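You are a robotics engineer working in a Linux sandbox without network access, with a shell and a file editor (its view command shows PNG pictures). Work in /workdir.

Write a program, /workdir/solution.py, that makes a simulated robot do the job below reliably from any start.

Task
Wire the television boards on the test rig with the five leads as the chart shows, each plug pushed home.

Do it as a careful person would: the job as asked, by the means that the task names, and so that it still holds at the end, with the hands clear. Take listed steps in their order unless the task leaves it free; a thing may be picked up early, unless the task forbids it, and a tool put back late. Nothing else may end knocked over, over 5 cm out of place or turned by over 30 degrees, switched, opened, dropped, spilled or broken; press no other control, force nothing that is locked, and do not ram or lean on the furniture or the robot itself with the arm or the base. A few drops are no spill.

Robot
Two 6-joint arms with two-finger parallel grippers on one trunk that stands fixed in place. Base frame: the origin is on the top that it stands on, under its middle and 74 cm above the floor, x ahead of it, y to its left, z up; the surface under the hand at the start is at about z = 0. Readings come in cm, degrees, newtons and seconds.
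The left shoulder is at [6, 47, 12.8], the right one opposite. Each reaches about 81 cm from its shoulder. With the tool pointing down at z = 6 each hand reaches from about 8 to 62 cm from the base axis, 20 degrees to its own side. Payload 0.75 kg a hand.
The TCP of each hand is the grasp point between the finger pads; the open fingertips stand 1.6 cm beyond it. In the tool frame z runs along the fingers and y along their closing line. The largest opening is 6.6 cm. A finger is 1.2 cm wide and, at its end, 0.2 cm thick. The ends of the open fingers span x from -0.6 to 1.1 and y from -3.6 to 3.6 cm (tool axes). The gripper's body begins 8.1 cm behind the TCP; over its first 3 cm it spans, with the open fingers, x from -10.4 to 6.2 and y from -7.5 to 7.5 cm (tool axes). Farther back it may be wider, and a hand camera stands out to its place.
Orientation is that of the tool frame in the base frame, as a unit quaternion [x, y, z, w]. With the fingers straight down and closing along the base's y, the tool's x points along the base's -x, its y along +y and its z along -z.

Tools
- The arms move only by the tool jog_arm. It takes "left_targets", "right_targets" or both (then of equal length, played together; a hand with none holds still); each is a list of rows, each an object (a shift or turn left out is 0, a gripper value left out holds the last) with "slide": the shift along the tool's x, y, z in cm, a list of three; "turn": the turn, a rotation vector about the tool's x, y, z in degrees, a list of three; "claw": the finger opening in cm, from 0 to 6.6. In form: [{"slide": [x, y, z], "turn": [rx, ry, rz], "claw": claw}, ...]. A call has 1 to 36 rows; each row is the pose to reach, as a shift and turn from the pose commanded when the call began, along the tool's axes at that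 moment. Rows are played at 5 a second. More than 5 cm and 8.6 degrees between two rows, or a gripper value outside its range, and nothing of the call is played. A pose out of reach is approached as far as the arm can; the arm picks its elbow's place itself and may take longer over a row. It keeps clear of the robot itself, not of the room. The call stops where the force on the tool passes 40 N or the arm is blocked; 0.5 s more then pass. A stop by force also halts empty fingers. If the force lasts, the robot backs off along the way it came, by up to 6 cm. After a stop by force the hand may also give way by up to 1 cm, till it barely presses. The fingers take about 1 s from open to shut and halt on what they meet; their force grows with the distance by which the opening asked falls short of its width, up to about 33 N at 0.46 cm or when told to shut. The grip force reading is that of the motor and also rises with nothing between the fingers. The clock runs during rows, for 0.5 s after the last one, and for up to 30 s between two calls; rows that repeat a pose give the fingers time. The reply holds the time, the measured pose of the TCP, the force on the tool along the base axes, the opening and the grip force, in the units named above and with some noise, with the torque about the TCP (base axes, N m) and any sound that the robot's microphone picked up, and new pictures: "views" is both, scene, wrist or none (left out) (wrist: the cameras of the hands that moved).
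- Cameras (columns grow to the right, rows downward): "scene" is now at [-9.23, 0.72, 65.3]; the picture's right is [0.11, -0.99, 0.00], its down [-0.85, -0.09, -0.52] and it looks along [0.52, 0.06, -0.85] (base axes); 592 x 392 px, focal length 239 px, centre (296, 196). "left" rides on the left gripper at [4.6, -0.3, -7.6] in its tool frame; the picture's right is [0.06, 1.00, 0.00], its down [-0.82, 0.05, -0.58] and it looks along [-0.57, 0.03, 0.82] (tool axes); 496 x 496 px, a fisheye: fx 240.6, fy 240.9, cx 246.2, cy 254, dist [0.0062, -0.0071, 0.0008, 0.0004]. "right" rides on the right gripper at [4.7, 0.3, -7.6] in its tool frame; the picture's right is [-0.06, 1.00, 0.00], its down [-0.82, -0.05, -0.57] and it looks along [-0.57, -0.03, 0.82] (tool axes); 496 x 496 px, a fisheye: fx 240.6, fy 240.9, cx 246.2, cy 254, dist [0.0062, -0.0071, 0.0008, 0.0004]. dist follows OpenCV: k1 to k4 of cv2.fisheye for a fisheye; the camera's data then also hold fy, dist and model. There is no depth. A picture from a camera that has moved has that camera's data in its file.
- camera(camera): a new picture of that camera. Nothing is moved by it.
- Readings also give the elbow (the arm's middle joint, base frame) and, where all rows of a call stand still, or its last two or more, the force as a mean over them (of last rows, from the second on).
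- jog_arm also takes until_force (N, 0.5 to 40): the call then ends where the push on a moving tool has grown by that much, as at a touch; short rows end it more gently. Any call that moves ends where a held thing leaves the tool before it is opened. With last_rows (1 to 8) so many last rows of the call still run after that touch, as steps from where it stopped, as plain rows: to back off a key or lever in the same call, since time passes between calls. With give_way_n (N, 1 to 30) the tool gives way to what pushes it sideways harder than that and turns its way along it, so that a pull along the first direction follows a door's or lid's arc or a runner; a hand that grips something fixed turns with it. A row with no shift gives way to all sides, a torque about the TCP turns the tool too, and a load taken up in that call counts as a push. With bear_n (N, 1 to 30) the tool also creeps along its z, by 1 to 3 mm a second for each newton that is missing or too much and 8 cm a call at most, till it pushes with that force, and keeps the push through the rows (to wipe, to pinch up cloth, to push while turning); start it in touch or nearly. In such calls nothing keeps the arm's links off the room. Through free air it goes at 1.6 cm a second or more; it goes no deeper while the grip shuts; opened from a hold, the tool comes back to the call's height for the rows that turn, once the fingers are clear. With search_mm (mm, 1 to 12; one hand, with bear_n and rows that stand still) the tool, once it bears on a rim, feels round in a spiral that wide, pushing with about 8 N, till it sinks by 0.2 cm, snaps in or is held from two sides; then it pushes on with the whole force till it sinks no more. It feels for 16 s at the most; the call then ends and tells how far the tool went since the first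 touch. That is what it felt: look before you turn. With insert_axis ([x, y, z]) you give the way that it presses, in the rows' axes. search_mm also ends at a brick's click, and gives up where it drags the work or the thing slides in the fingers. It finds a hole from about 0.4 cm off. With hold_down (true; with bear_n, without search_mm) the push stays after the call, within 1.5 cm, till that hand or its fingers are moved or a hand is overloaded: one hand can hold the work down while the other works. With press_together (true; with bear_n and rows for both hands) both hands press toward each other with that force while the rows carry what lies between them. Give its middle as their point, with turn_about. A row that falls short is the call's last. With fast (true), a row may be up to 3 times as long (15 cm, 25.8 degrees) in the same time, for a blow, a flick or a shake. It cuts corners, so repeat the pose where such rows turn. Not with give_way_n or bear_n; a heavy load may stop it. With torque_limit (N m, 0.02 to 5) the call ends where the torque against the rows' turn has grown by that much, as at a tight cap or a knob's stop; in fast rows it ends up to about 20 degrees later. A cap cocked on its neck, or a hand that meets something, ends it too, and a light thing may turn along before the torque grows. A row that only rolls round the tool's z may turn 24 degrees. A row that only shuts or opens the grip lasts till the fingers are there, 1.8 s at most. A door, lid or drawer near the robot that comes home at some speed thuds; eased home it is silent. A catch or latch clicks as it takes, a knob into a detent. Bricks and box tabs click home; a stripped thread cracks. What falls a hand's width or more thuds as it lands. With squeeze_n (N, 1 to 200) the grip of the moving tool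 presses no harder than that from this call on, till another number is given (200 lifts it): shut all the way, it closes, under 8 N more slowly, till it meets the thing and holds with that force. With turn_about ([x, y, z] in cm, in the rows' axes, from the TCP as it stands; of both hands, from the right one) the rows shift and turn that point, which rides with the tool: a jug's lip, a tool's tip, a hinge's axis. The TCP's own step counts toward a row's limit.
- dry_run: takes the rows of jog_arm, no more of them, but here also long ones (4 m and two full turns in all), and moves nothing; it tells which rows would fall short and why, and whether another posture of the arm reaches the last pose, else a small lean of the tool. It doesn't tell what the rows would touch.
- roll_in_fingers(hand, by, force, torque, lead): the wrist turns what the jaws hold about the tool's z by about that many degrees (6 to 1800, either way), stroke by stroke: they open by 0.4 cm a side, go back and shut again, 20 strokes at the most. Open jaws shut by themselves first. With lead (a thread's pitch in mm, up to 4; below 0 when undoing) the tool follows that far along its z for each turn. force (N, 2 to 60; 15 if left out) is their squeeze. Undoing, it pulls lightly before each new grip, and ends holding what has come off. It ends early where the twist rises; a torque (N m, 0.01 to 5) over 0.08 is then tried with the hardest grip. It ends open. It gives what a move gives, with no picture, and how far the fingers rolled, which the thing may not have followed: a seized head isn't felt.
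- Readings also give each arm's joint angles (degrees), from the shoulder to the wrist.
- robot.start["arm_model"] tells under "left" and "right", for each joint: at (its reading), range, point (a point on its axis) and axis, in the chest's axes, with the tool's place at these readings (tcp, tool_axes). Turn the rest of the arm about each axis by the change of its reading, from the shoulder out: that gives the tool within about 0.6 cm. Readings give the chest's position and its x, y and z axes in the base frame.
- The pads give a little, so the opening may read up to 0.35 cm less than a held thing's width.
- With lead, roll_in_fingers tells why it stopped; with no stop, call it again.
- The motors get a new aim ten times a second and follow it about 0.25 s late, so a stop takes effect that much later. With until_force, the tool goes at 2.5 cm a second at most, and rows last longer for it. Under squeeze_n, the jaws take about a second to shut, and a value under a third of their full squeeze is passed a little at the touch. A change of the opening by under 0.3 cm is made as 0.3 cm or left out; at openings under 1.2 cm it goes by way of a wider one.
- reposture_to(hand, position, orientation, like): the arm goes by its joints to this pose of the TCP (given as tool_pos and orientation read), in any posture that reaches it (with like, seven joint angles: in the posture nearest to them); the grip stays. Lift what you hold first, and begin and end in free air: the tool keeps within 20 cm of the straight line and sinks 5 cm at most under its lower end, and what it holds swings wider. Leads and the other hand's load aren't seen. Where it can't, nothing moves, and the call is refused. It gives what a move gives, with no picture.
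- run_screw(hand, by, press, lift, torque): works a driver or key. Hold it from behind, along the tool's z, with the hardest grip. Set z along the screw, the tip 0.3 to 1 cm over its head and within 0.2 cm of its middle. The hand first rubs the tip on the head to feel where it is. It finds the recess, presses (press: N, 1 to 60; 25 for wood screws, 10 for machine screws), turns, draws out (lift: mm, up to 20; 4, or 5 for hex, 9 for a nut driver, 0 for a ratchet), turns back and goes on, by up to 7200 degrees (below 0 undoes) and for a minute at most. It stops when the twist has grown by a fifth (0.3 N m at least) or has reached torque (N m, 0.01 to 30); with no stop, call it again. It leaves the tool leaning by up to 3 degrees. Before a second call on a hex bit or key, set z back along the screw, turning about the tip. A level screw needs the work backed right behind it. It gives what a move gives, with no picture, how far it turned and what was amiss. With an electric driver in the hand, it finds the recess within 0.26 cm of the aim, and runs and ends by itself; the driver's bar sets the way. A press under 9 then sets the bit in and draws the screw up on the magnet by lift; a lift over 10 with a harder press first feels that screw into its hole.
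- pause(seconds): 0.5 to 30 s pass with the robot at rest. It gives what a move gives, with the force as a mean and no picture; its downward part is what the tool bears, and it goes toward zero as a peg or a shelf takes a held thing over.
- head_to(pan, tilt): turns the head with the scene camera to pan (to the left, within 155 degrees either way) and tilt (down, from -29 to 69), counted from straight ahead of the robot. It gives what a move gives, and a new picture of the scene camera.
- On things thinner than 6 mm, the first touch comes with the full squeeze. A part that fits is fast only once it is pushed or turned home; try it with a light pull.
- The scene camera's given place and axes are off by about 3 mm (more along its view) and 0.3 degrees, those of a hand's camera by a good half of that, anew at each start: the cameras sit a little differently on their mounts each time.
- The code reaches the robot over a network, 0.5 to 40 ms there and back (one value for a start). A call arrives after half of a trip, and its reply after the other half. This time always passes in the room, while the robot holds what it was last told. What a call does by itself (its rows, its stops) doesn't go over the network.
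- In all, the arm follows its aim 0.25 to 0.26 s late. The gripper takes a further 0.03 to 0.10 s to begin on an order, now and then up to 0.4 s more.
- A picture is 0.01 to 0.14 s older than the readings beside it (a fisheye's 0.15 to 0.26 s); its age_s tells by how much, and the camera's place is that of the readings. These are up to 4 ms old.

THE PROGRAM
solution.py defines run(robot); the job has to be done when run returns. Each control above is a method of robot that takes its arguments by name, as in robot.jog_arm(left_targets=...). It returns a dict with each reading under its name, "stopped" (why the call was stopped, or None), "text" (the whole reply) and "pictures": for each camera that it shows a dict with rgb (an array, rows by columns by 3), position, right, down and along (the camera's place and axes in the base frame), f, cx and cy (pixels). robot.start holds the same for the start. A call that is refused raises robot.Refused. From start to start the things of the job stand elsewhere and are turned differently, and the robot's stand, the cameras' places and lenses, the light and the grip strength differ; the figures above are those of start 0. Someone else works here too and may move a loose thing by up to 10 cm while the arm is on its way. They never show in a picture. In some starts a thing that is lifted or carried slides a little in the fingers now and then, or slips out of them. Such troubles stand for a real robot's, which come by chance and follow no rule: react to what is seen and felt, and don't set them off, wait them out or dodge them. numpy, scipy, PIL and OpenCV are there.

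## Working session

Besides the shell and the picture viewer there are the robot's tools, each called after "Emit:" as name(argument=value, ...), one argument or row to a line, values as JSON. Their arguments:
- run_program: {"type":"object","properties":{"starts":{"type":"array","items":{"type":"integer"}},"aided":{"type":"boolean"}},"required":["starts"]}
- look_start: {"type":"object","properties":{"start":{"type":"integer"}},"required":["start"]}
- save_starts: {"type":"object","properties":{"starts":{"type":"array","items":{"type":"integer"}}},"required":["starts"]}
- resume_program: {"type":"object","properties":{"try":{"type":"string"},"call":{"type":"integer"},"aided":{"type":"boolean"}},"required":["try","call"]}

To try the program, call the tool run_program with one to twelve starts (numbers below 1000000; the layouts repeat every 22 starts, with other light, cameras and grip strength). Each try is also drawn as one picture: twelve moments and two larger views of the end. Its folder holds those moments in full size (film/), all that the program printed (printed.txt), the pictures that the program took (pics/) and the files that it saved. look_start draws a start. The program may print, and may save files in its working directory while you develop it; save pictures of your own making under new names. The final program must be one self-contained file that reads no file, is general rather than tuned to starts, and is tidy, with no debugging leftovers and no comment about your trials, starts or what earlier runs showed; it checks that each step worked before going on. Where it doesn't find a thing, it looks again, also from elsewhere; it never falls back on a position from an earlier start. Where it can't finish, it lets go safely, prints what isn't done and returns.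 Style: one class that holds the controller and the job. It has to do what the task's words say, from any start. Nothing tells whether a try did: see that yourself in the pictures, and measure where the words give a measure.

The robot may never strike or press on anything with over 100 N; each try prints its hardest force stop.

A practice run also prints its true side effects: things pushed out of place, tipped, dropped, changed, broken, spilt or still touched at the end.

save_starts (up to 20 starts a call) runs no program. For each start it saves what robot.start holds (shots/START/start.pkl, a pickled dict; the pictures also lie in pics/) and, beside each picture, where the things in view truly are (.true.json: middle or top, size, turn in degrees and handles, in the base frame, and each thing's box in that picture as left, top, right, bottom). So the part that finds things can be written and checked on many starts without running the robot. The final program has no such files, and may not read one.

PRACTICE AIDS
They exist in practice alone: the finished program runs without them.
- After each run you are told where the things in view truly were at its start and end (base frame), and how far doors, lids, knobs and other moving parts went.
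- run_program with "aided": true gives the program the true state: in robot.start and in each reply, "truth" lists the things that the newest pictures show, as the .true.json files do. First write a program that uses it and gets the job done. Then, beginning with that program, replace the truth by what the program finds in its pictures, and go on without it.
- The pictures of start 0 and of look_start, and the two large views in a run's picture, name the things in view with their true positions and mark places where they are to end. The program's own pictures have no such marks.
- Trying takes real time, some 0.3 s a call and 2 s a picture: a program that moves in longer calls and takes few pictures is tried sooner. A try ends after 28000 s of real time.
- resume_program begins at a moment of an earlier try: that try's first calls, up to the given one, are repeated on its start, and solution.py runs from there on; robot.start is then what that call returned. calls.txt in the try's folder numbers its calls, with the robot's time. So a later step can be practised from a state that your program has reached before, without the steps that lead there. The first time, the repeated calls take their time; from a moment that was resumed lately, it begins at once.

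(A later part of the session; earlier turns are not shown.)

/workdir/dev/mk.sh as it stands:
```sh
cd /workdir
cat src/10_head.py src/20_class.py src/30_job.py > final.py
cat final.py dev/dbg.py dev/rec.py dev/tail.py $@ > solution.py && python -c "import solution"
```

```bash
cd /workdir && cat src/10_head.py
```

```text
"""Wire the television boards on the test rig as the chart shows.

The head camera reads the chart and finds the rig and the loose plugs.  The hand
cameras then do the fine work: a model of the rig's edges tells where the hand
truly is, and a model of the plug tells how the plug lies or is held.

Lengths are in cm, angles in radians unless named otherwise, poses are 4 x 4
matrices.  The job is done in the rig's frame: x = 0 is the plane of the
sockets' faces with x pointing into them, y = 0 the middle of the main board and
z = 0 the table.  A plug's frame sits in the middle of its body, x toward its tip.
"""
from collections import Counter
from functools import lru_cache
from types import SimpleNamespace

import cv2
import numpy as np
from numpy.lib.stride_tricks import sliding_window_view
from scipy.ndimage import gaussian_filter1d
from scipy.signal import find_peaks
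from scipy.spatial.transform import Rotation

DEG = np.pi / 180
HANDS = ("left", "right")

# The rig; sockets are counted from the left, as on the chart.
SOCKET_Y = (29.41, 21.05, 15.14, 7.82, 2.61, -2.61, -7.82, -14.15, -20.36, -26.17)
WIDE_SOCKETS = (2, 3, 6, 7)
MOUTH_Z = 3.83
FACE_X = 0.08  # where a held plug's tip is seen to be when it meets a socket's mouth
HOME_X = -1.0  # where a plug is once it is home
RIG_ENDS = (-31.0, 35.5)
NAME_PLATES = ((26.04, 32.82), (11.96, 24.24), (-10.09, 10.09),
               (-16.84, -11.40), (-22.66, -18.04), (-28.50, -23.84))

# The leads: the hue of each as a direction among the colours, and its plugs' widths.
HUES = {"red": (2, -1, -1), "yellow": (1.05, 0.8, -1.85), "green": (-1.3, 1.7, -0.4),
        "blue": (-1.35, -0.3, 1.65), "black": None}
BODY_WIDTH = {"red": 1.4, "yellow": 1.4, "green": 1.4, "blue": 1.7, "black": 1.7}
BODY_HALF_HEIGHT = 0.5
TIP_END = 1.7
NECK_X, NECK_WIDTH = -2.0, 0.4  # the piece of cord right behind a plug
YAWS = np.arange(-180, 180, 7.5) * DEG  # the headings under which a plug is sought
LOOP_LENGTH = 15.0  # how far a lead's loop reaches behind its plugs

# The ways a loose plug may lie, the first one flat, the others held up by cords: rise, roll and nose-down pitch.
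LIES = ((0, 0, 0), (0.4, 0, 18), (0.3, 18, 0), (0.3, -18, 0), (0.4, 0, -15), (1.0, 0, 35), (2.2, 0, 20))

# A finger's outline as its hand camera sees it: tool axes, y counted from the pad.
FINGER_HEEL, FINGER_TOE = (0.848, 0.034, 1.764), (-0.138, -0.009, 1.644)
FINGER_FRONT, FINGER_BACK = (-2.864, 0.755, -5.882), (1.636, 2.07, -2.46)
FINGER_OUTLINE = (FINGER_BACK, FINGER_HEEL, FINGER_TOE, FINGER_FRONT, (-2.2, 0.75, -7.6),
                  (1.6, 3.3, -7.6), (2.4, 3.2, -5.4), (2.2, 4.2, -3.4))

# The joints from shoulder to wrist: stiffness (N cm per radian), half the play that friction leaves, and the
# sag under the arm's weight; the last two with the tool 45 cm from the shoulder, and their growth per 15 cm more.
JOINT_STIFFNESS = np.array([1.28, 5.5, 4.3, 1.15, 2.4, 0.15]) * 100 / DEG
JOINT_PLAY = np.array([[0.19, 0.68, 0.38, 0.08, 0.11, 0.13], [0, 0.24, 0.06, 0, 0, 0]]) * DEG
JOINT_SAG = np.array([[0, -0.74, -0.70, -0.17, 0, 0], [0, -0.41, 0.04, 0, 0, 0]]) * DEG

# How far an arm's readings may be off: joint zeros, the rig's place and turn,
# and a rest at the tool that holds only near the pose where it was seen.
ERROR_SPREAD = np.r_[np.array([0.7, 0.7, 0.7, 3.5, 3.5, 3.5]) * DEG, 0.8, 0.8, 0.3, 1.2 * DEG,
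                     0.14, 0.14, 0.14, 0.45 * DEG, 0.45 * DEG, 0.45 * DEG]

OPEN = 6.6
LEEWAY = 1.1  # the fingers open this much wider than what they take
TRAVEL_Z = 13.0
SURVEY_Z = 18.0
CARRY_Z = 6.2  # a plug carried this high clears the leads that are plugged in
CORD_ROOM = 5.0  # what the fingers need beside a lead that is plugged in
BASE_ROOM = 23.0  # nearer than this to its own base, a hand may not get down to the table
STAND_OFF = 1.8  # this far before a socket, a held plug's pale tip shows against the dark gap under it
TILT = 15 * DEG  # forward lean of the fingers, which lets the hand camera see the sockets' faces


# ---------------------------------------------------------------- poses

def pose(shift=(0, 0, 0), turn=(0, 0, 0)):
    """The pose with this origin and this rotation vector."""
    matrix = np.eye(4)
    matrix[:3, :3] = cv2.Rodrigues(np.array(turn, float))[0]
    matrix[:3, 3] = shift
    return matrix


def framed(origin, axes):
    """The pose with this origin and these three axes."""
    return pose(origin, Rotation.from_matrix(np.transpose(axes)).as_rotvec())


def twist(matrix):
    """A pose's origin and rotation vector as one vector of six."""
    return np.r_[matrix[:3, 3], Rotation.from_matrix(matrix[:3, :3]).as_rotvec()]


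def inverse(matrix):
    result = np.eye(4)
    result[:3, :3] = matrix[:3, :3].T
    result[:3, 3] = -matrix[:3, :3].T @ matrix[:3, 3]
    return result


def apply(matrix, points):
    return np.asarray(points, float) @ matrix[:3, :3].T + matrix[:3, 3]


def heading(matrix):
    """The turn of a pose about the vertical, taken from its y axis."""
    return np.arctan2(-matrix[0, 1], matrix[1, 1])


def hand_pose(point, yaw=0.0, tilt=TILT):
    """The tool at a point, fingers down and leaning forward, its camera behind them."""
    return pose(point, (0, 0, yaw)) @ pose(turn=(0, np.pi - tilt, 0))


def grip_pose(tilt):
    """The tool in a plug's frame: the fingertips beside its body, their heels level with its underside."""
    heel, toe = apply(hand_pose((0, 0, 0), tilt=tilt), (FINGER_HEEL, FINGER_TOE))
    return hand_pose((-0.08 - (heel[0] + toe[0]) / 2, 0, 0.03 - BODY_HALF_HEIGHT - min(heel[2], toe[2])), tilt=tilt)


def home_pose(socket):
    return pose((HOME_X, SOCKET_Y[socket], MOUTH_Z))


def squared(plug):
    """A plug's pose without the slight roll and pitch that are no more than a fit's noise."""
    return pose(plug[:3, 3], (0, 0, heading(plug))) if plug[2, 2] > np.cos(7 * DEG) else plug


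def apart(first, second):
    """The distance between two poses over the table."""
    return np.hypot(*(first[:2, 3] - second[:2, 3]))


def in_loop(point, plugs):
    """Whether a point lies inside the loop that a loose lead makes behind these two plugs."""
    corners = [apply(plug, (x, 0, 0))[:2] for plug in plugs for x in (0, -LOOP_LENGTH)]
    hull = cv2.convexHull(np.array(corners, np.float32)) if len(plugs) == 2 else None
    return hull is not None and cv2.pointPolygonTest(hull, tuple(map(float, point[:2])), True) > -0.7


def centred(plug):
    """A plug's pose in the tool's frame once the closing fingers have squared it up."""
    along = unit(plug[:3, 0] * (1, 0, 1))
    return framed(plug[:3, 3] * (1, 0, 1), [along, (0, 1, 0), np.cross(along, (0, 1, 0))])


def between(start, end, share):
    step = twist(inverse(start) @ end) * share
    return start @ pose(step[:3], step[3:])


def steps_between(start, end, length, angle):
    """The poses after each of the equal steps, no longer than given, that lead from start to end."""
    whole = twist(inverse(start) @ end)
    count = int(np.ceil(max(np.linalg.norm(whole[:3]) / length, np.linalg.norm(whole[3:]) / angle, 1)))
    return [between(start, end, (k + 1) / count) for k in range(count)]


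def as_row(step):
    """A step of the tool as a row for jog_arm."""
    step = twist(step)
    return {"slide": step[:3].tolist(), "turn": (step[3:] / DEG).tolist()}


def unit(vectors):
    vectors = np.asarray(vectors, float)
    return vectors / np.maximum(np.linalg.norm(vectors, axis=-1, keepdims=True), 1e-12)


# ---------------------------------------------------------------- pictures

def camera_pose(picture):
    """The camera's pose in the base frame, as given with the picture."""
    return framed(picture["position"], [picture["right"], picture["down"], picture["along"]])


def project(picture, points):
    """The pixels of points given in the camera's frame."""
    focal = np.array([picture["f"], picture.get("fy", picture["f"])])
    centre = np.array([picture["cx"], picture["cy"]])
    if picture.get("model") != "fisheye":
        return points[..., :2] / np.maximum(points[..., 2:], 1e-3) * focal + centre
    radius = np.maximum(np.hypot(points[..., 0], points[..., 1]), 1e-9)
    angle = np.arctan2(radius, points[..., 2])
    bent = angle * np.polyval([*picture["dist"][::-1], 1.0], angle ** 2)
    return points[..., :2] * (bent / radius)[..., None] * focal + centre


def sample(image, pixels, interpolation=cv2.INTER_LINEAR):
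    """An image's values on a grid of pixel positions; zero outside it."""
    pixels = pixels.astype(np.float32)
    return cv2.remap(image, pixels[..., 0], pixels[..., 1], interpolation)


def ramp(values, low, high):
    return np.clip((values - low) / (high - low), 0, 1)


def closed(image, size):
    """An image with its dark gaps filled that are narrower than so many pixels."""
    return cv2.morphologyEx(image, cv2.MORPH_CLOSE, cv2.getStructuringElement(cv2.MORPH_ELLIPSE, (round(size) | 1,) * 2))


def make_view(picture, camera, clear):
    """A picture with its camera's pose and the mask of its usable pixels, white balanced."""
    rgb = picture["rgb"].astype(np.float32)
    usable = rgb[clear]
    level = usable.mean(1)
    pale = (level > np.percentile(level, 40)) & (np.ptp(usable, axis=1) < 0.3 * level) & (usable.max(1) < 252)
    white = np.median(usable[pale] if pale.sum() > 200 else usable, axis=0)
    rgb *= 160 / np.maximum(white, 1)
    return SimpleNamespace(picture=picture, camera=camera, clear=clear, rgb=rgb, grey=rgb.mean(2))


def plane_view(view, frame, xs, ys):
    """A view's colours and usable mask on the grid xs by ys of a frame's plane z = 0."""
    grid = np.stack(np.broadcast_arrays(xs[:, None], ys[None, :], 0.0), -1)
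    pixels = project(view.picture, apply(inverse(view.camera) @ frame, grid))
    return sample(view.rgb, pixels), sample(view.clear.astype(np.float32), pixels) > 0.99


def tint(rgb, colour):
    """How much of a lead's hue each pixel holds (for black: how dark it is), in grey levels."""
    if HUES[colour] is None:
        return -rgb.mean(-1)
    return rgb @ unit(HUES[colour]).astype(np.float32)


def saturation(rgb, colour):
    """A pixel's tint relative to its brightness, less what it holds of other hues."""
    level = rgb.mean(-1)
    chroma = np.linalg.norm(rgb - level[..., None], axis=-1)
    along = tint(rgb, colour)
    across = np.sqrt(np.maximum(chroma ** 2 - along ** 2, 0))
    return (along - 1.2 * across) / (level + 25)


# ---------------------------------------------------------------- edge models

def edge_rows(start, end, faces, inward, spacing, channel=0, weight=1.0):
    """Sample points of one edge: place, direction, both faces' normals, brighter side, channel, weight."""
    start, end = np.array(start, float), np.array(end, float)
    count = max(1, round(np.linalg.norm(end - start) / spacing))
    return [np.r_[start + (end - start) * (k + 1) / (count + 1), unit(end - start), *faces, inward, channel, weight]
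            for k in range(count)]


def box_rows(box, spacing, open_back=False, **kind):
    """The edges of a box that is brighter than what lies around it."""
    box, axes, rows = np.array(box, float), np.eye(3), []
    for first, second in ((1, 2), (0, 2), (0, 1)):
        for i, j in ((0, 0), (0, 1), (1, 0), (1, 1)):
            if open_back is not False and first == 0 and i == open_back:
                continue
            ends = box.copy()
            ends[:, first], ends[:, second] = box[i, first], box[j, second]
            faces = (axes[first] * (2 * i - 1), axes[second] * (2 * j - 1))
            rows += edge_rows(*ends, faces, -faces[0] - faces[1], spacing, **kind)
    return rows


def edge_model(rows, boxes=()):
    rows = np.array(rows)
    return SimpleNamespace(points=rows[:, :3], along=rows[:, 3:6], faces=rows[:, 6:12].reshape(-1, 2, 3),
                           inward=rows[:, 12:15], channel=rows[:, 15].astype(int), weight=rows[:, 16],
                           boxes=np.array(boxes, float).reshape(-1, 2, 3))


def rig_model(plugged=()):
    """The sockets, their label blocks and the name plates; plugs in the given sockets hide a part."""
    rows, boxes = [], []
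    flat = ((-1, 0, 0), (1, 0, 0))
    for socket, y in enumerate(SOCKET_Y):
        block, label = ((0, y - 1.05, 3.0), (1.49, y + 1.05, 4.68)), ((1.49, y - 2.27, 3.0), (3.06, y + 2.27, 4.64))
        rows += box_rows(block, 0.4, open_back=1) + box_rows(label, 0.5, weight=0.8)
        boxes += [block, label]
        half = 0.634 if socket in WIDE_SOCKETS else 0.478
        for side in (-1, 1):
            z = MOUTH_Z + side * 0.322
            rows += edge_rows((0, y - half, z), (0, y + half, z), flat, (0, 0, side), 0.25, weight=1.5)
            rows += edge_rows((0, y + side * half, 3.51), (0, y + side * half, 4.15), flat, (0, side, 0), 0.3, weight=1.5)
        if socket in plugged:
            boxes += [((-2.2, y - 0.95, 3.25), (-0.03, y + 0.95, 4.45)), ((-6, y - 0.5, 3.0), (-2.2, y + 0.5, 4.2))]
    for low, high in NAME_PLATES:
        rows += edge_rows((0.395, low, 0.94), (0.395, high, 0.94), flat, (0, 0, -1), 0.6, weight=0.8)
        for y, side in ((low, 1), (high, -1)):
            rows += edge_rows((0.395, y, 0.05), (0.395, y, 0.9), flat, (0, side, 0), 0.4, weight=0.8)
    return edge_model(rows, boxes)


def plug_model(colour, seated=False):
    """A plug's body, told by its tint (channel 1), and its pale tip unless a socket hides that."""
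    half = BODY_WIDTH[colour] / 2
    body = ((-0.985, -half + 0.015, -0.475), (0.985, half - 0.015, 0.475))
    tip = ((0.985, -half + 0.3, -0.215), (TIP_END, half - 0.3, 0.215))
    sleeve = ((-2.5, -0.4, -0.36), (-0.985, 0.4, 0.36))
    rows = box_rows(body, 0.22, channel=1) + ([] if seated else box_rows(tip, 0.22, open_back=0))
    return edge_model(rows, (body, tip, sleeve))


def finger_points(points, opening, side):
    return (np.array(points, float) + (0, opening / 2, 0)) * (1, side, 1)


def finger_model(opening):
    """The dark fingers' outlines in the tool's frame."""
    rows, flat = [], ((1, 0, 0), (-1, 0, 0))
    for side in (-1, 1):
        back, heel, toe, front = finger_points(FINGER_OUTLINE[:4], opening, side)
        rows += edge_rows(toe, front, flat, (0, -side, 0), 0.5) + edge_rows(heel, toe, flat, (0, -side, 0), 0.4)
        rows += edge_rows(heel, 0.85 * back + 0.15 * heel, flat, (0, side, 0), 0.35)
    return edge_model(rows)


def lens_mask(picture):
    """The pixels that a camera's lens covers."""
    rows, columns = np.indices(picture["rgb"].shape[:2])
    if picture.get("model") != "fisheye":
        return rows >= 0
    return np.hypot(columns - picture["cx"], rows - picture["cy"]) < 255


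def hand_mask(picture, mount, opening, margin=2):
    """The pixels of a hand camera that the hand itself leaves free."""
    covered = np.zeros(picture["rgb"].shape[:2], np.uint8)
    for side in (-1, 1):
        corners = finger_points(FINGER_OUTLINE, opening, side)
        outline = np.linspace(corners, np.roll(corners, -1, 0), 12, axis=1).reshape(-1, 3)
< truncated lines 333-373 >
...index]
    along = project(view.picture, apply(to_camera, points + 0.01 * model.along[index])) - pixels
    inward = project(view.picture, apply(to_camera, points + 0.01 * model.inward[index])) - pixels
    normals = unit(along[:, ::-1] * (1, -1))
    normals *= np.where((normals * inward).sum(1) < 0, -1, 1)[:, None]
    return index, pixels, normals, facing[index].min(1) < 0.12


def edge_offsets(channels, which, pixels, normals, signed, reach):
    """For each point, how far along its normal the nearest clear edge lies, and that edge's slope."""
    steps = np.arange(-reach - 3, reach + 3.01, 0.5)
    sideways = np.linspace(-1.8, 1.8, 4)[None, None, :, None] * (normals[:, ::-1] * (1, -1))[:, None, None]
    grid = (pixels[:, None, None] + steps[None, :, None, None] * normals[:, None, None] + sideways)
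    profiles = np.array([sample(image, grid.reshape(len(pixels), -1, 2), cv2.INTER_CUBIC) for image in channels])
    rows = np.arange(len(pixels))
    profiles = profiles[np.where(signed, which, 0), rows].reshape(len(pixels), len(steps), -1).mean(2)
    slope = 2 * gaussian_filter1d(profiles, 1.6, axis=1, order=1)
    slope = np.where(signed[:, None], slope, np.abs(slope))
    middle = slope[:, 1:-1]
    peaks = (middle >= slope[:, :-2]) & (middle > slope[:, 2:]) & (np.abs(steps[1:-1]) <= reach) & (middle > 0)
    merit = np.where(peaks, np.sqrt(np.abs(middle)) * np.exp(-(steps[1:-1] / reach) ** 2), 0)
    best = merit.argmax(1) + 1
    before, peak, after = slope[rows, best - 1], slope[rows, best], slope[rows, best + 1]
    offsets = steps[best] + 0.25 * (before - after) / np.minimum(before - 2 * peak + after, -1e-6)
    found = merit.max(1) > 0
    return np.where(found, offsets, 0), np.where(found, peak, 0)


def best_shift(channels, clear, model, edges, span, rolls):
    """The pixels to which a shift and one of the rolls best lay the edge points on the picture's edges."""
    index, pixels, normals, signed = edges
    slopes = []
    for image in channels:
        smooth = cv2.GaussianBlur(image, (0, 0), 1.2)
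        slopes.append([np.pad(cv2.Sobel(smooth, cv2.CV_32F, *order) * clear / 8, span + 40) for order in ((1, 0), (0, 1))])
    middle, size = pixels.mean(0), 2 * span + 1
    near = 1 - 0.15 * (np.hypot(*(np.indices((size, size)) - span)) / span) ** 2
    best_score, best_pixels = -np.inf, pixels
    for roll in rolls:
        rolled = middle + (pixels - middle) @ pose(turn=(0, 0, roll))[:2, :2].T
        score = np.zeros((size, size), np.float32)
        for k, (u, v), normal, known in zip(index, rolled.round().astype(int) + 40, normals, signed):
            across, down = (part[v:v + size, u:u + size] for part in slopes[model.channel[k] if known else 0])
            slope = np.tanh((across * normal[0] + down * normal[1]) / 9)
            score += model.weight[k] * (slope if known else 0.5 * np.abs(slope))
        score *= near
        if score.max() > best_score:
            v, u = np.unravel_index(score.argmax(), score.shape)
            best_score, best_pixels = score.max(), rolled + (u - span, v - span)
    return best_pixels


def fit_model(view, model, place, prior, channels=None, clear=None, span=0, rolls=(0,), reaches=(4, 3, 2, 2)):
    """The twist that lays a model on a view's edges.

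    place(twist) gives the pose that takes the model into the camera's frame, and prior is the
    twist's covariance.  With span, the model is first sought that many pixels around.  The
    result holds the twist, its covariance, and the number and share of edge points that agree.
    """
    channels = channels or [view.grey]
    clear = view.clear if clear is None else clear
    stiffness, state = np.linalg.inv(prior), np.zeros(6)
    result = SimpleNamespace(twist=state, covariance=prior, count=0, share=0.0)

    def settle(state, points, pixels, normals, weights, scale):
        def misses(state):
            return ((project(view.picture, apply(place(state), points)) - pixels) * normals).sum(1)
        for _ in range(3):
            miss = misses(state)
            slopes = np.array([(misses(state + step) - miss) / 1e-5 for step in np.eye(6) * 1e-5])
            trust = weights / (1 + (miss / scale) ** 2) / 0.7 ** 2
            information = (slopes * trust) @ slopes.T + stiffness
            state = state - np.linalg.solve(information, slopes @ (trust * miss) + stiffness @ state)
        return state, np.linalg.inv(information), misses(state)

    for reach in ((None,) if span else ()) + tuple(reaches):
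        index, pixels, normals, signed = edges = visible_edges(view, model, place(state), clear)
        if len(index) < 8:
            return result
        points = model.points[index]
        if reach is None:
            moved = best_shift(channels, clear, model, edges, span, rolls)
            both = np.repeat(np.eye(2), len(index), 0)
            weights = np.full(len(both), 2 / len(index))
            state = settle(state, np.r_[points, points], np.r_[moved, moved], both, weights, 1e3)[0]
            continue
        offsets, slopes = edge_offsets(channels, model.channel[index], pixels, normals, signed, reach)
        weights = model.weight[index] * ramp(slopes, 1.5, 10) * np.where(signed, 1, 0.6)
        state, covariance, miss = settle(state, points, pixels + offsets[:, None] * normals, normals, weights, reach / 3.5)
    count = np.count_nonzero((np.abs(miss) < 1.0) & (slopes > 3) & signed)
    return SimpleNamespace(twist=state, covariance=covariance, count=count, share=count / max(signed.sum(), 1))


def fit_plug(view, colour, guess, spread, seated=False, **search):
    """The fit and pose of a plug near a guess; spread is the doubt along the plug's axes and, in degrees, about them."""
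    to_camera = inverse(view.camera) @ guess
    prior = np.diag(np.square(np.multiply(spread, (1, 1, 1, DEG, DEG, DEG))))
    fit = fit_model(view, plug_model(colour, seated), lambda x: to_camera @ pose(x[:3], x[3:]), prior,
                    [view.grey, tint(view.rgb, colour)], **search)
    fit.pose = guess @ pose(fit.twist[:3], fit.twist[3:])
    return fit


# ---------------------------------------------------------------- finding things

def find_rig(view):
    """The rig's pose in the frame of the view's camera pose, from its blue main board and its edges."""
    xs, ys = np.arange(15, 70, 0.25), np.arange(-45, 45, 0.25)
    rgb, _ = plane_view(view, pose((0, 0, 3.0)), xs, ys)
    blue = ((rgb[..., 2] - rgb[..., 0]) / (rgb.mean(2) + 25) > 0.25).astype(np.uint8)
    blue = cv2.morphologyEx(cv2.morphologyEx(blue, cv2.MORPH_CLOSE, np.ones((5, 5))), cv2.MORPH_OPEN, np.ones((7, 7)))
    count, labels, stats, _ = cv2.connectedComponentsWithStats(blue)
    if count < 2:
        return None
    rows, columns = np.nonzero(labels == 1 + stats[1:, cv2.CC_STAT_AREA].argmax())
    if not 17 < np.ptp(ys[columns]) < 25:
        return None
    guess = pose((np.percentile(xs[rows], 98) - 11.3, (ys[columns].min() + ys[columns].max()) / 2, 0))
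    to_camera = inverse(view.camera) @ guess
    prior = np.diag(np.square((2, 2, 0.01, 1e-4, 1e-4, 8 * DEG)))
    fit = fit_model(view, rig_model(), lambda x: to_camera @ pose(x[:3], x[3:]), prior,
                    span=7, rolls=np.arange(-8, 8.1, 1.0) * DEG, reaches=(1.5, 1.5))
    return guess @ pose(fit.twist[:3], fit.twist[3:]) if fit.share > 0.3 else None


def read_chart(view):
    """Each lead's two sockets, from the chart's rows in which all ten line ends run side by side."""
    chart = pose((15, 0, 0), (0, -55 * DEG, 0))
    rgb, _ = plane_view(view, chart, np.arange(5, 24, 0.25), np.arange(48, -48, -0.15))
    rgb = cv2.blur(rgb, (1, 4))
    paper = cv2.morphologyEx(rgb, cv2.MORPH_CLOSE, np.ones((1, 17)))
    coloured, votes = [colour for colour in HUES if HUES[colour]], Counter()
    for row in cv2.blur((paper - rgb) / np.maximum(paper, 100), (5, 1)):
        inks = row[find_peaks(row.max(1), height=0.15, distance=14)[0]]
        for first in range(len(inks) - len(SOCKET_Y) + 1):
            ink = inks[first:first + len(SOCKET_Y)]
            tints = np.array([tint(-ink, colour) for colour in coloured]) / ink.max(1)
            palest = np.argsort(tints.max(0))[:2]
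            ports = tuple("black" if socket in palest else coloured[best] for socket, best in enumerate(tints.argmax(0)))
            votes[ports] += all(ports.count(colour) == 2 for colour in HUES)
    ports, count = max(votes.items(), key=lambda vote: vote[1], default=((), 0))
    if count < 3 or count < 0.7 * sum(votes.values()):
        return None
    return {colour: [socket for socket, port in enumerate(ports) if port == colour] for colour in HUES}


@lru_cache
def plug_kernels(colour, step):
    """For each of YAWS, the masks of a plug from above: its body, the shape around that, and its tip."""
    reach = np.arange(-round(3.2 / step), round(3.2 / step) + 1) * step
    x, y = (part.reshape(-1, 1) for part in np.meshgrid(reach, reach, indexing="ij"))
    along, across = x * np.cos(YAWS) + y * np.sin(YAWS), np.abs(y * np.cos(YAWS) - x * np.sin(YAWS))
    half = BODY_WIDTH[colour] / 2

    def strip(back, front, inner, outer):
        mask = ramp(np.min([along - back, front - along, across - inner, outer - across], axis=0), -step / 2, step / 2)
        return mask / mask.sum(0)

    cord = strip(-2.9, -1.3, -1, 0.2) - strip(-2.9, -1.5, 0.65, 1.1)
    shape = 0.35 * cord - 0.6 * strip(-0.9, 0.9, half + 0.35, half + 0.8) - 0.3 * strip(1.35, 2.4, -1, half)
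    return strip(-0.85, 0.85, -1, half - 0.12), shape, strip(1.2, 1.65, -1, half - 0.35)


def lead_map(view, colour, frame, xs, ys):
    """On a grid in a frame's plane: how surely each cell shows a lead's colour, and its lightness against the table."""
    step = xs[1] - xs[0]
    rgb, seen = plane_view(view, frame, xs, ys)
    x, y, _ = np.moveaxis(apply(frame, np.stack(np.broadcast_arrays(xs[:, None], ys[None, :], 0.0), -1)), -1, 0)
    seen &= (x < 0.3) | (y < RIG_ENDS[0]) | (y > RIG_ENDS[1])
    grey = np.where(seen, rgb.mean(2), 0).astype(np.float32)
    table = closed(cv2.morphologyEx(grey, cv2.MORPH_OPEN, np.ones((round(1.1 / step) | 1,) * 2)), 3.2 / step)
    light = grey / np.maximum(table, 20)
    if HUES[colour] is None:
        match = ramp(1 - light, 0.12, 0.38) * (1 - ramp(np.ptp(rgb, axis=2) / (grey + 25), 0.16, 0.3))
    else:
        match = ramp(saturation(rgb, colour), 0.03, 0.15)
    return (match * seen).astype(np.float32), light


def find_plugs(view, colour, xs, ys):
    """The plugs of a colour that lie on the table within the grid xs by ys, as (score, pose), best first."""
    step = round(xs[1] - xs[0], 3)
    match, light = lead_map(view, colour, pose((0, 0, 0.7)), xs, ys)
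    pale = ramp(light, 0.8, 1.3) * (1 - match)
    match = np.maximum(match, 0.9 * closed(match, (BODY_WIDTH[colour] + 0.2) / step))  # glare leaves only a body's outline
    i, j = np.nonzero(cv2.blur(match, (round(1.1 / step) | 1,) * 2) > 0.6)
    body, shape, tip = plug_kernels(colour, step)
    size = round(np.sqrt(len(body)))
    windows = [sliding_window_view(np.pad(image, size // 2), (size, size)) for image in (match, pale)]
    scores, found = np.zeros((len(i), len(YAWS))), []
    for batch in np.array_split(np.arange(len(i)), len(i) // 1000 + 1):
        match, pale = (window[i[batch], j[batch]].reshape(-1, size ** 2) for window in windows)
        filled = match @ body
        scores[batch] = np.where(filled > 0.6, filled + match @ shape + 0.25 * pale @ tip, 0)
    while scores.max(initial=0) > 0.75 and len(found) < 5:
        cell, yaw = np.unravel_index(scores.argmax(), scores.shape)
        found.append((scores[cell, yaw], pose((xs[i[cell]], ys[j[cell]], BODY_HALF_HEIGHT), (0, 0, YAWS[yaw]))))
        scores[np.hypot(i - i[cell], j - j[cell]) * step < 1.8] = 0
    return found


def at_height(view, point, z):
    """The point at height z that a view shows in the same place as the given one."""
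    eye = view.camera[:3, 3]
    return eye + (point - eye) * (eye[2] - z) / (eye[2] - point[2])


def fit_loose_plug(view, colour, flat):
    """The best fit among the ways to lie that look like this flat pose from the camera."""
    best = None
    for rise, roll, pitch in LIES:
        place = at_height(view, flat[:3, 3], flat[2, 3] + rise)
        guess = pose(place, (0, 0, heading(flat))) @ pose(turn=(roll * DEG, pitch * DEG, 0))
        spread = (0.3, 0.3, 0.12, 5, 3, 8) if best is None else (0.4, 0.4, 0.45, 9, 9, 8)
        fit = fit_plug(view, colour, guess, spread, span=6, rolls=np.arange(-8, 9, 4) * DEG, reaches=(3, 2, 2))
        fit.merit = fit.share if best is None else fit.share - 0.08
        if best is None or fit.merit > best.merit:
            best = fit
        if best.merit > 0.85:
            break
    return best


def spot_plugs(view, colour, centre, radius):
    """The fits of the loose plugs of a colour that a hand camera shows around a place, best first."""
    xs = np.arange(centre[0] - radius, min(centre[0] + radius, 7), 0.13)
    ys = np.arange(centre[1] - radius, centre[1] + radius, 0.13)
    fits = []
    for score, flat in find_plugs(view, colour, xs, ys):
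        fit = fit_loose_plug(view, colour, flat)
        fit.score, fit.merit = score, score + fit.merit
        fit.flat = pose(at_height(view, fit.pose[:3, 3], BODY_HALF_HEIGHT), (0, 0, heading(fit.pose)))
        if fit.count >= 16 and fit.merit > 1.75:
            fits.append(fit)
    return sorted(fits, key=lambda fit: -fit.merit)


def lies_over(view, colour, plug, other):
    """Whether the cord behind a plug of this colour is seen to pass over the cord of the other colour."""
    xs, ys, maps, runs = np.arange(-LOOP_LENGTH, -1.2, 0.06), np.arange(-5, 5, 0.06), [], []
    for cord in (colour, other):
        match = cv2.GaussianBlur(lead_map(view, cord, squared(plug) @ pose((0, 0, -0.1)), xs, ys)[0], (0, 0), 1)
        around = np.zeros_like(match)
        for angle in np.arange(0, 180, 10) * DEG:
            shifts = np.outer((-22, -12, 12, 22), (np.cos(angle), np.sin(angle))).round().astype(int)
            around = np.maximum(around, np.min([np.roll(match, shift, (0, 1)) for shift in shifts], axis=0))
        maps.append(match)
        runs.append(cv2.GaussianBlur(around, (0, 0), 1.5))
    crossing = runs[0] * runs[1]
    weight = np.maximum(crossing - 0.7 * crossing.max(), 0)
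    return crossing.max() > 0.15 and (weight * (maps[0] - maps[1])).sum() > 0


def way_past_cords(view, plug, colours, opening):
    """How far beside a plug the fingers have to come down so that no hanging cord gets between them."""
    xs, ys = np.arange(-3, 3, 0.1), np.arange(-8, 8, 0.1)
    above = pose((*plug[:2, 3], 3.1), (0, 0, heading(plug)))
    cords = np.zeros(len(ys), bool)
    for colour in colours:
        cords |= (lead_map(view, colour, above, xs, ys)[0][np.abs(xs + 0.7) < 1] > 0.95).mean(0) > 0.1
    for aside in sorted(np.arange(-3.6, 3.61, 0.3), key=abs):
        if not cords[np.abs(ys - aside) < opening / 2 + 0.6].any():
            return aside
    return 0.0
```

```bash
cd /workdir && sh dev/mk.sh && cp final.py solution.py && cp final.py dev/final_029.py && awk 'length > 124 {print FILENAME": "FNR": "length}' solution.py; python -m pyflakes solution.py 2>&1 | head; grep -n "open(\|imwrite\|truth\|pickle" solution.py; wc -l solution.py; python -c "
for s in (30722, 33737, 36753, 39768, 42783, 45799, 48814, 51829, 55000, 55009, 58109, 61216): print(s, s%22)"
```

```text
python3.13: No module named pyflakes
1350 solution.py
30722 10
33737 11
36753 13
39768 14
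42783 15
45799 17
48814 18
51829 19
55000 0
55009 9
58109 7
61216 12
```

Emit:
run_program(
  starts=[55000,55009,30722,33737,36753,39768],
)

```text
start 55000: the program ran to its end; ended at 602 s after 449 calls; force stops 0; side effects: none; picture: runs/029_start55000/film.png
truly, at the start (base frame, cm): red lead middle [18.8, 29.3, 0.3]; red plug middle [24.3, 36.0, 0.5], turned -60.0 degrees; red plug middle [27.3, 31.1, 0.5], turned -58.0 degrees; black lead middle [19.0, 26.0, 0.5]; black plug middle [27.7, 24.6, 0.5], turned -120.0 degrees; black plug middle [25.0, 20.1, 0.5], turned -111.0 degrees; blue lead middle [18.8, -20.1, 0.4]; blue plug middle [24.4, -12.9, 0.5], turned -56.0 degrees; blue plug middle [27.3, -18.5, 0.5], turned -56.0 degrees; yellow lead middle [15.5, -27.6, 0.4]; yellow plug middle [26.4, -25.9, 0.5], turned -111.0 degrees; yellow plug middle [21.5, -35.9, 0.5], turned -110.0 degrees; green lead middle [13.5, 5.2, 0.2]; green plug middle [25.7, 10.7, 0.5], turned -108.0 degrees; green plug middle [20.1, -6.5, 0.5], turned -108.0 degrees; wiring chart middle [55.4, 9.3, 11.5], turned -89.0 degrees
truly, at the end (base frame, cm): red lead middle [22.8, 24.9, 3.5]; red plug middle [30.9, 29.0, 4.1], turned -90.0 degrees; red plug middle [30.9, 20.7, 4.0], turned -90.0 degrees; black lead middle [22.8, 11.2, 3.0]; black plug middle [31.0, 14.8, 4.0], turned -90.0 degrees; black plug middle [30.9, 7.5, 4.0], turned -90.0 degrees; blue lead middle [22.9, -11.2, 2.4]; blue plug middle [30.9, -8.1, 4.0], turned -90.0 degrees; blue plug middle [30.9, -14.4, 3.9], turned -90.0 degrees; yellow lead middle [22.6, -11.9, 2.4]; yellow plug middle [30.9, -2.9, 4.0], turned -90.0 degrees; yellow plug middle [30.9, -20.6,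 3.9], turned -90.0 degrees; green lead middle [23.1, -12.1, 3.1]; green plug middle [30.9, 2.3, 4.0], turned -90.0 degrees; green plug middle [30.9, -26.4, 4.0], turned -91.0 degrees; wiring chart middle [55.4, 9.3, 11.5], turned -89.0 degrees
All five leads are plugged home.

start 55009: the program ran to its end; ended at 573 s after 427 calls; force stops 0; side effects: none; picture: runs/029_start55009/film.png
truly, at the start (base frame, cm): red lead middle [26.9, 36.4, 0.4]; red plug middle [33.4, 43.1, 0.5], turned -63.0 degrees; red plug middle [35.2, 36.8, 0.6], turned -62.0 degrees; black lead middle [24.3, 29.1, 0.5]; black plug middle [32.7, 29.4, 0.5], turned -115.0 degrees; black plug middle [31.2, 22.7, 0.5], turned -114.0 degrees; blue lead middle [17.8, -17.4, 0.4]; blue plug middle [24.0, -11.0, 0.5], turned -65.0 degrees; blue plug middle [26.7, -17.0, 0.5], turned -65.0 degrees; yellow lead middle [18.9, -23.0, 0.3]; yellow plug middle [29.6, -23.1, 0.5], turned -123.0 degrees; yellow plug middle [23.3, -32.7, 0.5], turned -123.0 degrees; green lead middle [18.2, 2.9, 0.2]; green plug middle [28.2, 11.7, 0.5], turned -91.0 degrees; green plug middle [28.0, -6.3, 0.5], turned -91.0 degrees; wiring chart middle [59.5, 3.9, 11.5], turned -90.0 degrees
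truly, at the end (base frame, cm): red lead middle [28.8, 22.3, 2.6]; red plug middle [35.9, 29.0, 3.9], turned -89.0 degrees; red plug middle [35.9, 20.7, 3.9], turned -89.0 degrees; black lead middle [28.2, 13.0, 2.9]; black plug middle [36.0, 14.8, 4.0], turned -90.0 degrees; black plug middle [36.0, 7.5, 4.0], turned -90.0 degrees; blue lead middle [27.8, -11.2, 2.7]; blue plug middle [35.9, -8.1, 4.0], turned -90.0 degrees; blue plug middle [35.9, -14.4, 4.0], turned -90.0 degrees; yellow lead middle [27.5, -11.8, 2.9]; yellow plug middle [35.9, -3.0, 4.0], turned -89.0 degrees; yellow plug middle [35.9, -20.6, 4.0], turned -92.0 degrees; green lead middle [28.1, -12.1, 3.3]; green plug middle [35.9, 2.3, 4.0], turned -90.0 degrees; green plug middle [35.9, -26.4, 4.0], turned -90.0 degrees
All five leads are plugged home.

start 30722: the program ran to its end; ended at 578 s after 440 calls; force stops 0; side effects: none; picture: runs/029_start30722/film.png
truly, at the start (base frame, cm): red lead middle [7.6, 31.3, 0.3]; red plug middle [15.1, 36.1, 0.5], turned -79.0 degrees; red plug middle [16.3, 29.7, 0.5], turned -79.0 degrees; black lead middle [18.4, 28.5, 0.3]; black plug middle [27.1, 30.4, 0.5], turned -99.0 degrees; black plug middle [26.0, 24.0, 0.5], turned -99.0 degrees; blue lead middle [14.2, -14.1, 0.4]; blue plug middle [22.3, -9.7, 0.5], turned -80.0 degrees; blue plug middle [22.2, -15.8, 0.6], turned -76.0 degrees; yellow lead middle [11.8, -23.6, 0.4]; yellow plug middle [21.6, -21.7, 0.5], turned -114.0 degrees; yellow plug middle [18.7, -32.1, 0.5], turned -110.0 degrees; green lead middle [15.3, 4.4, 0.2]; green plug middle [25.5, 13.0, 0.5], turned -93.0 degrees; green plug middle [24.7, -5.0, 0.5], turned -93.0 degrees; wiring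 chart middle [54.4, 1.7, 11.5], turned -90.0 degrees
truly, at the end (base frame, cm): red lead middle [22.8, 24.9, 2.8]; red plug middle [30.9, 29.0, 3.9], turned -90.0 degrees; red plug middle [30.9, 20.7, 4.0], turned -90.0 degrees; black lead middle [22.8, 11.2, 3.0]; black plug middle [31.0, 14.8, 4.0], turned -90.0 degrees; black plug middle [31.0, 7.5, 4.0], turned -90.0 degrees; blue lead middle [24.6, -8.2, 2.5]; blue plug middle [30.9, -8.1, 4.0], turned -91.0 degrees; blue plug middle [30.9, -14.4, 4.0], turned -91.0 degrees; yellow lead middle [23.1, -12.2, 3.2]; yellow plug middle [30.9, -3.0, 4.0], turned -88.0 degrees; yellow plug middle [30.9, -20.6, 4.0], turned -90.0 degrees; green lead middle [23.0, -12.1, 2.5]; green plug middle [30.9, 2.3, 3.9], turned -90.0 degrees; green plug middle [30.9, -26.4, 4.0], turned -91.0 degrees
All five leads are plugged home.

start 33737: the program ran to its end; ended at 634 s after 477 calls; force stops 0; side effects: none; picture: runs/029_start33737/film.png
truly, at the start (base frame, cm): red lead middle [11.3, 23.6, 0.3]; red plug middle [19.2, 27.8, 0.5], turned -82.0 degrees; red plug middle [19.7, 21.7, 0.5], turned -80.0 degrees; black lead middle [16.5, 16.0, 0.3]; black plug middle [24.7, 17.4, 0.5], turned -108.0 degrees; black plug middle [24.1, 10.4, 0.5], turned -108.0 degrees; blue lead middle [18.2, -13.2, 0.3]; blue plug middle [26.5, -10.0, 0.5], turned -90.0 degrees; blue plug middle [26.4, -16.5, 0.5], turned -90.0 degrees; yellow lead middle [14.9, -26.5, 0.3]; yellow plug middle [24.8, -22.5, 0.5], turned -100.0 degrees; yellow plug middle [22.8, -33.8, 0.5], turned -100.0 degrees; green lead middle [15.8, -3.3, 0.3]; green plug middle [26.5, 4.7, 0.5], turned -95.0 degrees; green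 plug middle [24.8, -13.2, 0.5], turned -95.0 degrees; wiring chart middle [54.9, 10.7, 11.5], turned -92.0 degrees
truly, at the end (base frame, cm): red lead middle [22.9, 24.9, 3.0]; red plug middle [31.0, 29.0, 4.0], turned -90.0 degrees; red plug middle [31.0, 20.7, 4.0], turned -90.0 degrees; black lead middle [22.8, 11.2, 3.0]; black plug middle [30.9, 14.8, 4.0], turned -90.0 degrees; black plug middle [30.9, 7.5, 4.0], turned -90.0 degrees; blue lead middle [22.8, -11.3, 2.8]; blue plug middle [30.9, -8.1, 4.0], turned -90.0 degrees; blue plug middle [30.9, -14.4, 4.0], turned -90.0 degrees; yellow lead middle [22.5, -11.8, 2.9]; yellow plug middle [30.9, -3.0, 4.0], turned -89.0 degrees; yellow plug middle [30.9, -20.6, 4.0], turned -90.0 degrees; green lead middle [23.1, -12.1, 3.2]; green plug middle [30.9, 2.3, 4.0], turned -90.0 degrees; green plug middle [30.9, -26.4, 4.0], turned -91.0 degrees; wiring chart middle [54.9, 10.7, 11.5], turned -92.0 degrees
The green plug did not snap into socket 5.
All five leads are plugged home.

start 36753: the program ran to its end; ended at 617 s after 450 calls; force stops 0; side effects: none; picture: runs/029_start36753/film.png
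truly, at the start (base frame, cm): red lead middle [23.7, 46.4, 0.3]; red plug middle [32.4, 44.9, 0.5], turned -121.0 degrees; red plug middle [29.0, 39.4, 0.5], turned -121.0 degrees; black lead middle [11.0, 24.8, 0.3]; black plug middle [18.8, 29.0, 0.5], turned -83.0 degrees; black plug middle [19.6, 22.6, 0.5], turned -83.0 degrees; blue lead middle [16.3, -7.4, 0.3]; blue plug middle [25.2, -7.8, 0.5], turned -114.0 degrees; blue plug middle [22.5, -13.7, 0.5], turned -114.0 degrees; yellow lead middle [13.1, -27.2, 0.3]; yellow plug middle [19.4, -18.5, 0.5], turned -69.0 degrees; yellow plug middle [23.6, -29.2, 0.5], turned -69.0 degrees; green lead middle [13.6, 8.7, 0.2]; green plug middle [24.0, 17.1, 0.5], turned -93.0 degrees; green plug middle [22.9, -0.9, 0.5], turned -93.0 degrees; wiring chart middle [55.0, 5.0, 11.5], turned -87.0 degrees
truly, at the end (base frame, cm): red lead middle [22.8, 29.8, 3.0]; red plug middle [30.8, 34.0, 4.0], turned -90.0 degrees; red plug middle [30.9, 25.7, 4.0], turned -90.0 degrees; black lead middle [22.8, 16.2, 3.0]; black plug middle [31.0, 19.8, 4.0], turned -90.0 degrees; black plug middle [31.0, 12.5, 4.0], turned -90.0 degrees; blue lead middle [22.9, -6.3, 2.6]; blue plug middle [30.9, -3.1, 4.0], turned -90.0 degrees; blue plug middle [30.9, -9.4, 4.0], turned -90.0 degrees; yellow lead middle [22.6, -6.8, 2.8]; yellow plug middle [30.9, 2.1, 4.0], turned -89.0 degrees; yellow plug middle [30.9, -15.6, 4.0], turned -90.0 degrees; green lead middle [23.1, -7.1, 3.1]; green plug middle [30.9, 7.3, 4.0], turned -90.0 degrees; green plug middle [30.9, -21.4, 4.0], turned -91.0 degrees
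All five leads are plugged home.

start 39768: the program ran to its end; ended at 637 s after 470 calls; force stops 0; side effects: none; picture: runs/029_start39768/film.png
truly, at the start (base frame, cm): red lead middle [17.9, 22.5, 0.3]; red plug middle [26.4, 24.9, 0.5], turned -96.0 degrees; red plug middle [25.7, 18.4, 0.5], turned -96.0 degrees; black lead middle [27.5, 12.9, 0.3]; black plug middle [34.3, 18.5, 0.5], turned -72.0 degrees; black plug middle [36.3, 12.3, 0.5], turned -72.0 degrees; blue lead middle [28.5, -23.1, 0.4]; blue plug middle [35.3, -17.3, 0.5], turned -70.0 degrees; blue plug middle [37.4, -23.4, 0.5], turned -70.0 degrees; yellow lead middle [22.9, -28.5, 0.3]; yellow plug middle [31.9, -22.6, 0.5], turned -89.0 degrees; yellow plug middle [32.1, -34.1, 0.5], turned -89.0 degrees; green lead middle [26.0, -3.3, 0.2]; green plug middle [36.8, 4.6, 0.5], turned -96.0 degrees; green plug middle [34.8, -13.3, 0.5], turned -96.0 degrees; wiring chart middle [66.5, -9.2, 11.5], turned -90.0 degrees
truly, at the end (base frame, cm): red lead middle [32.9, 14.9, 3.0]; red plug middle [41.0, 19.0, 4.0], turned -90.0 degrees; red plug middle [40.9, 10.7, 4.0], turned -90.0 degrees; black lead middle [32.8, 1.2, 3.0]; black plug middle [40.9, 4.8, 4.0], turned -90.0 degrees; black plug middle [40.9, -2.5, 4.0], turned -90.0 degrees; blue lead middle [32.9, -21.1, 2.5]; blue plug middle [40.9, -18.1, 4.0], turned -90.0 degrees; blue plug middle [40.9, -24.4, 4.0], turned -90.0 degrees; yellow lead middle [32.6, -21.8, 2.5]; yellow plug middle [40.9, -13.0, 4.0], turned -90.0 degrees; yellow plug middle [40.9, -30.6, 4.0], turned -90.0 degrees; green lead middle [33.1, -22.1, 3.0]; green plug middle [40.9, -7.8, 4.0], turned -90.0 degrees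; green plug middle [40.9, -36.4, 4.0], turned -90.0 degrees
All five leads are plugged home.
```

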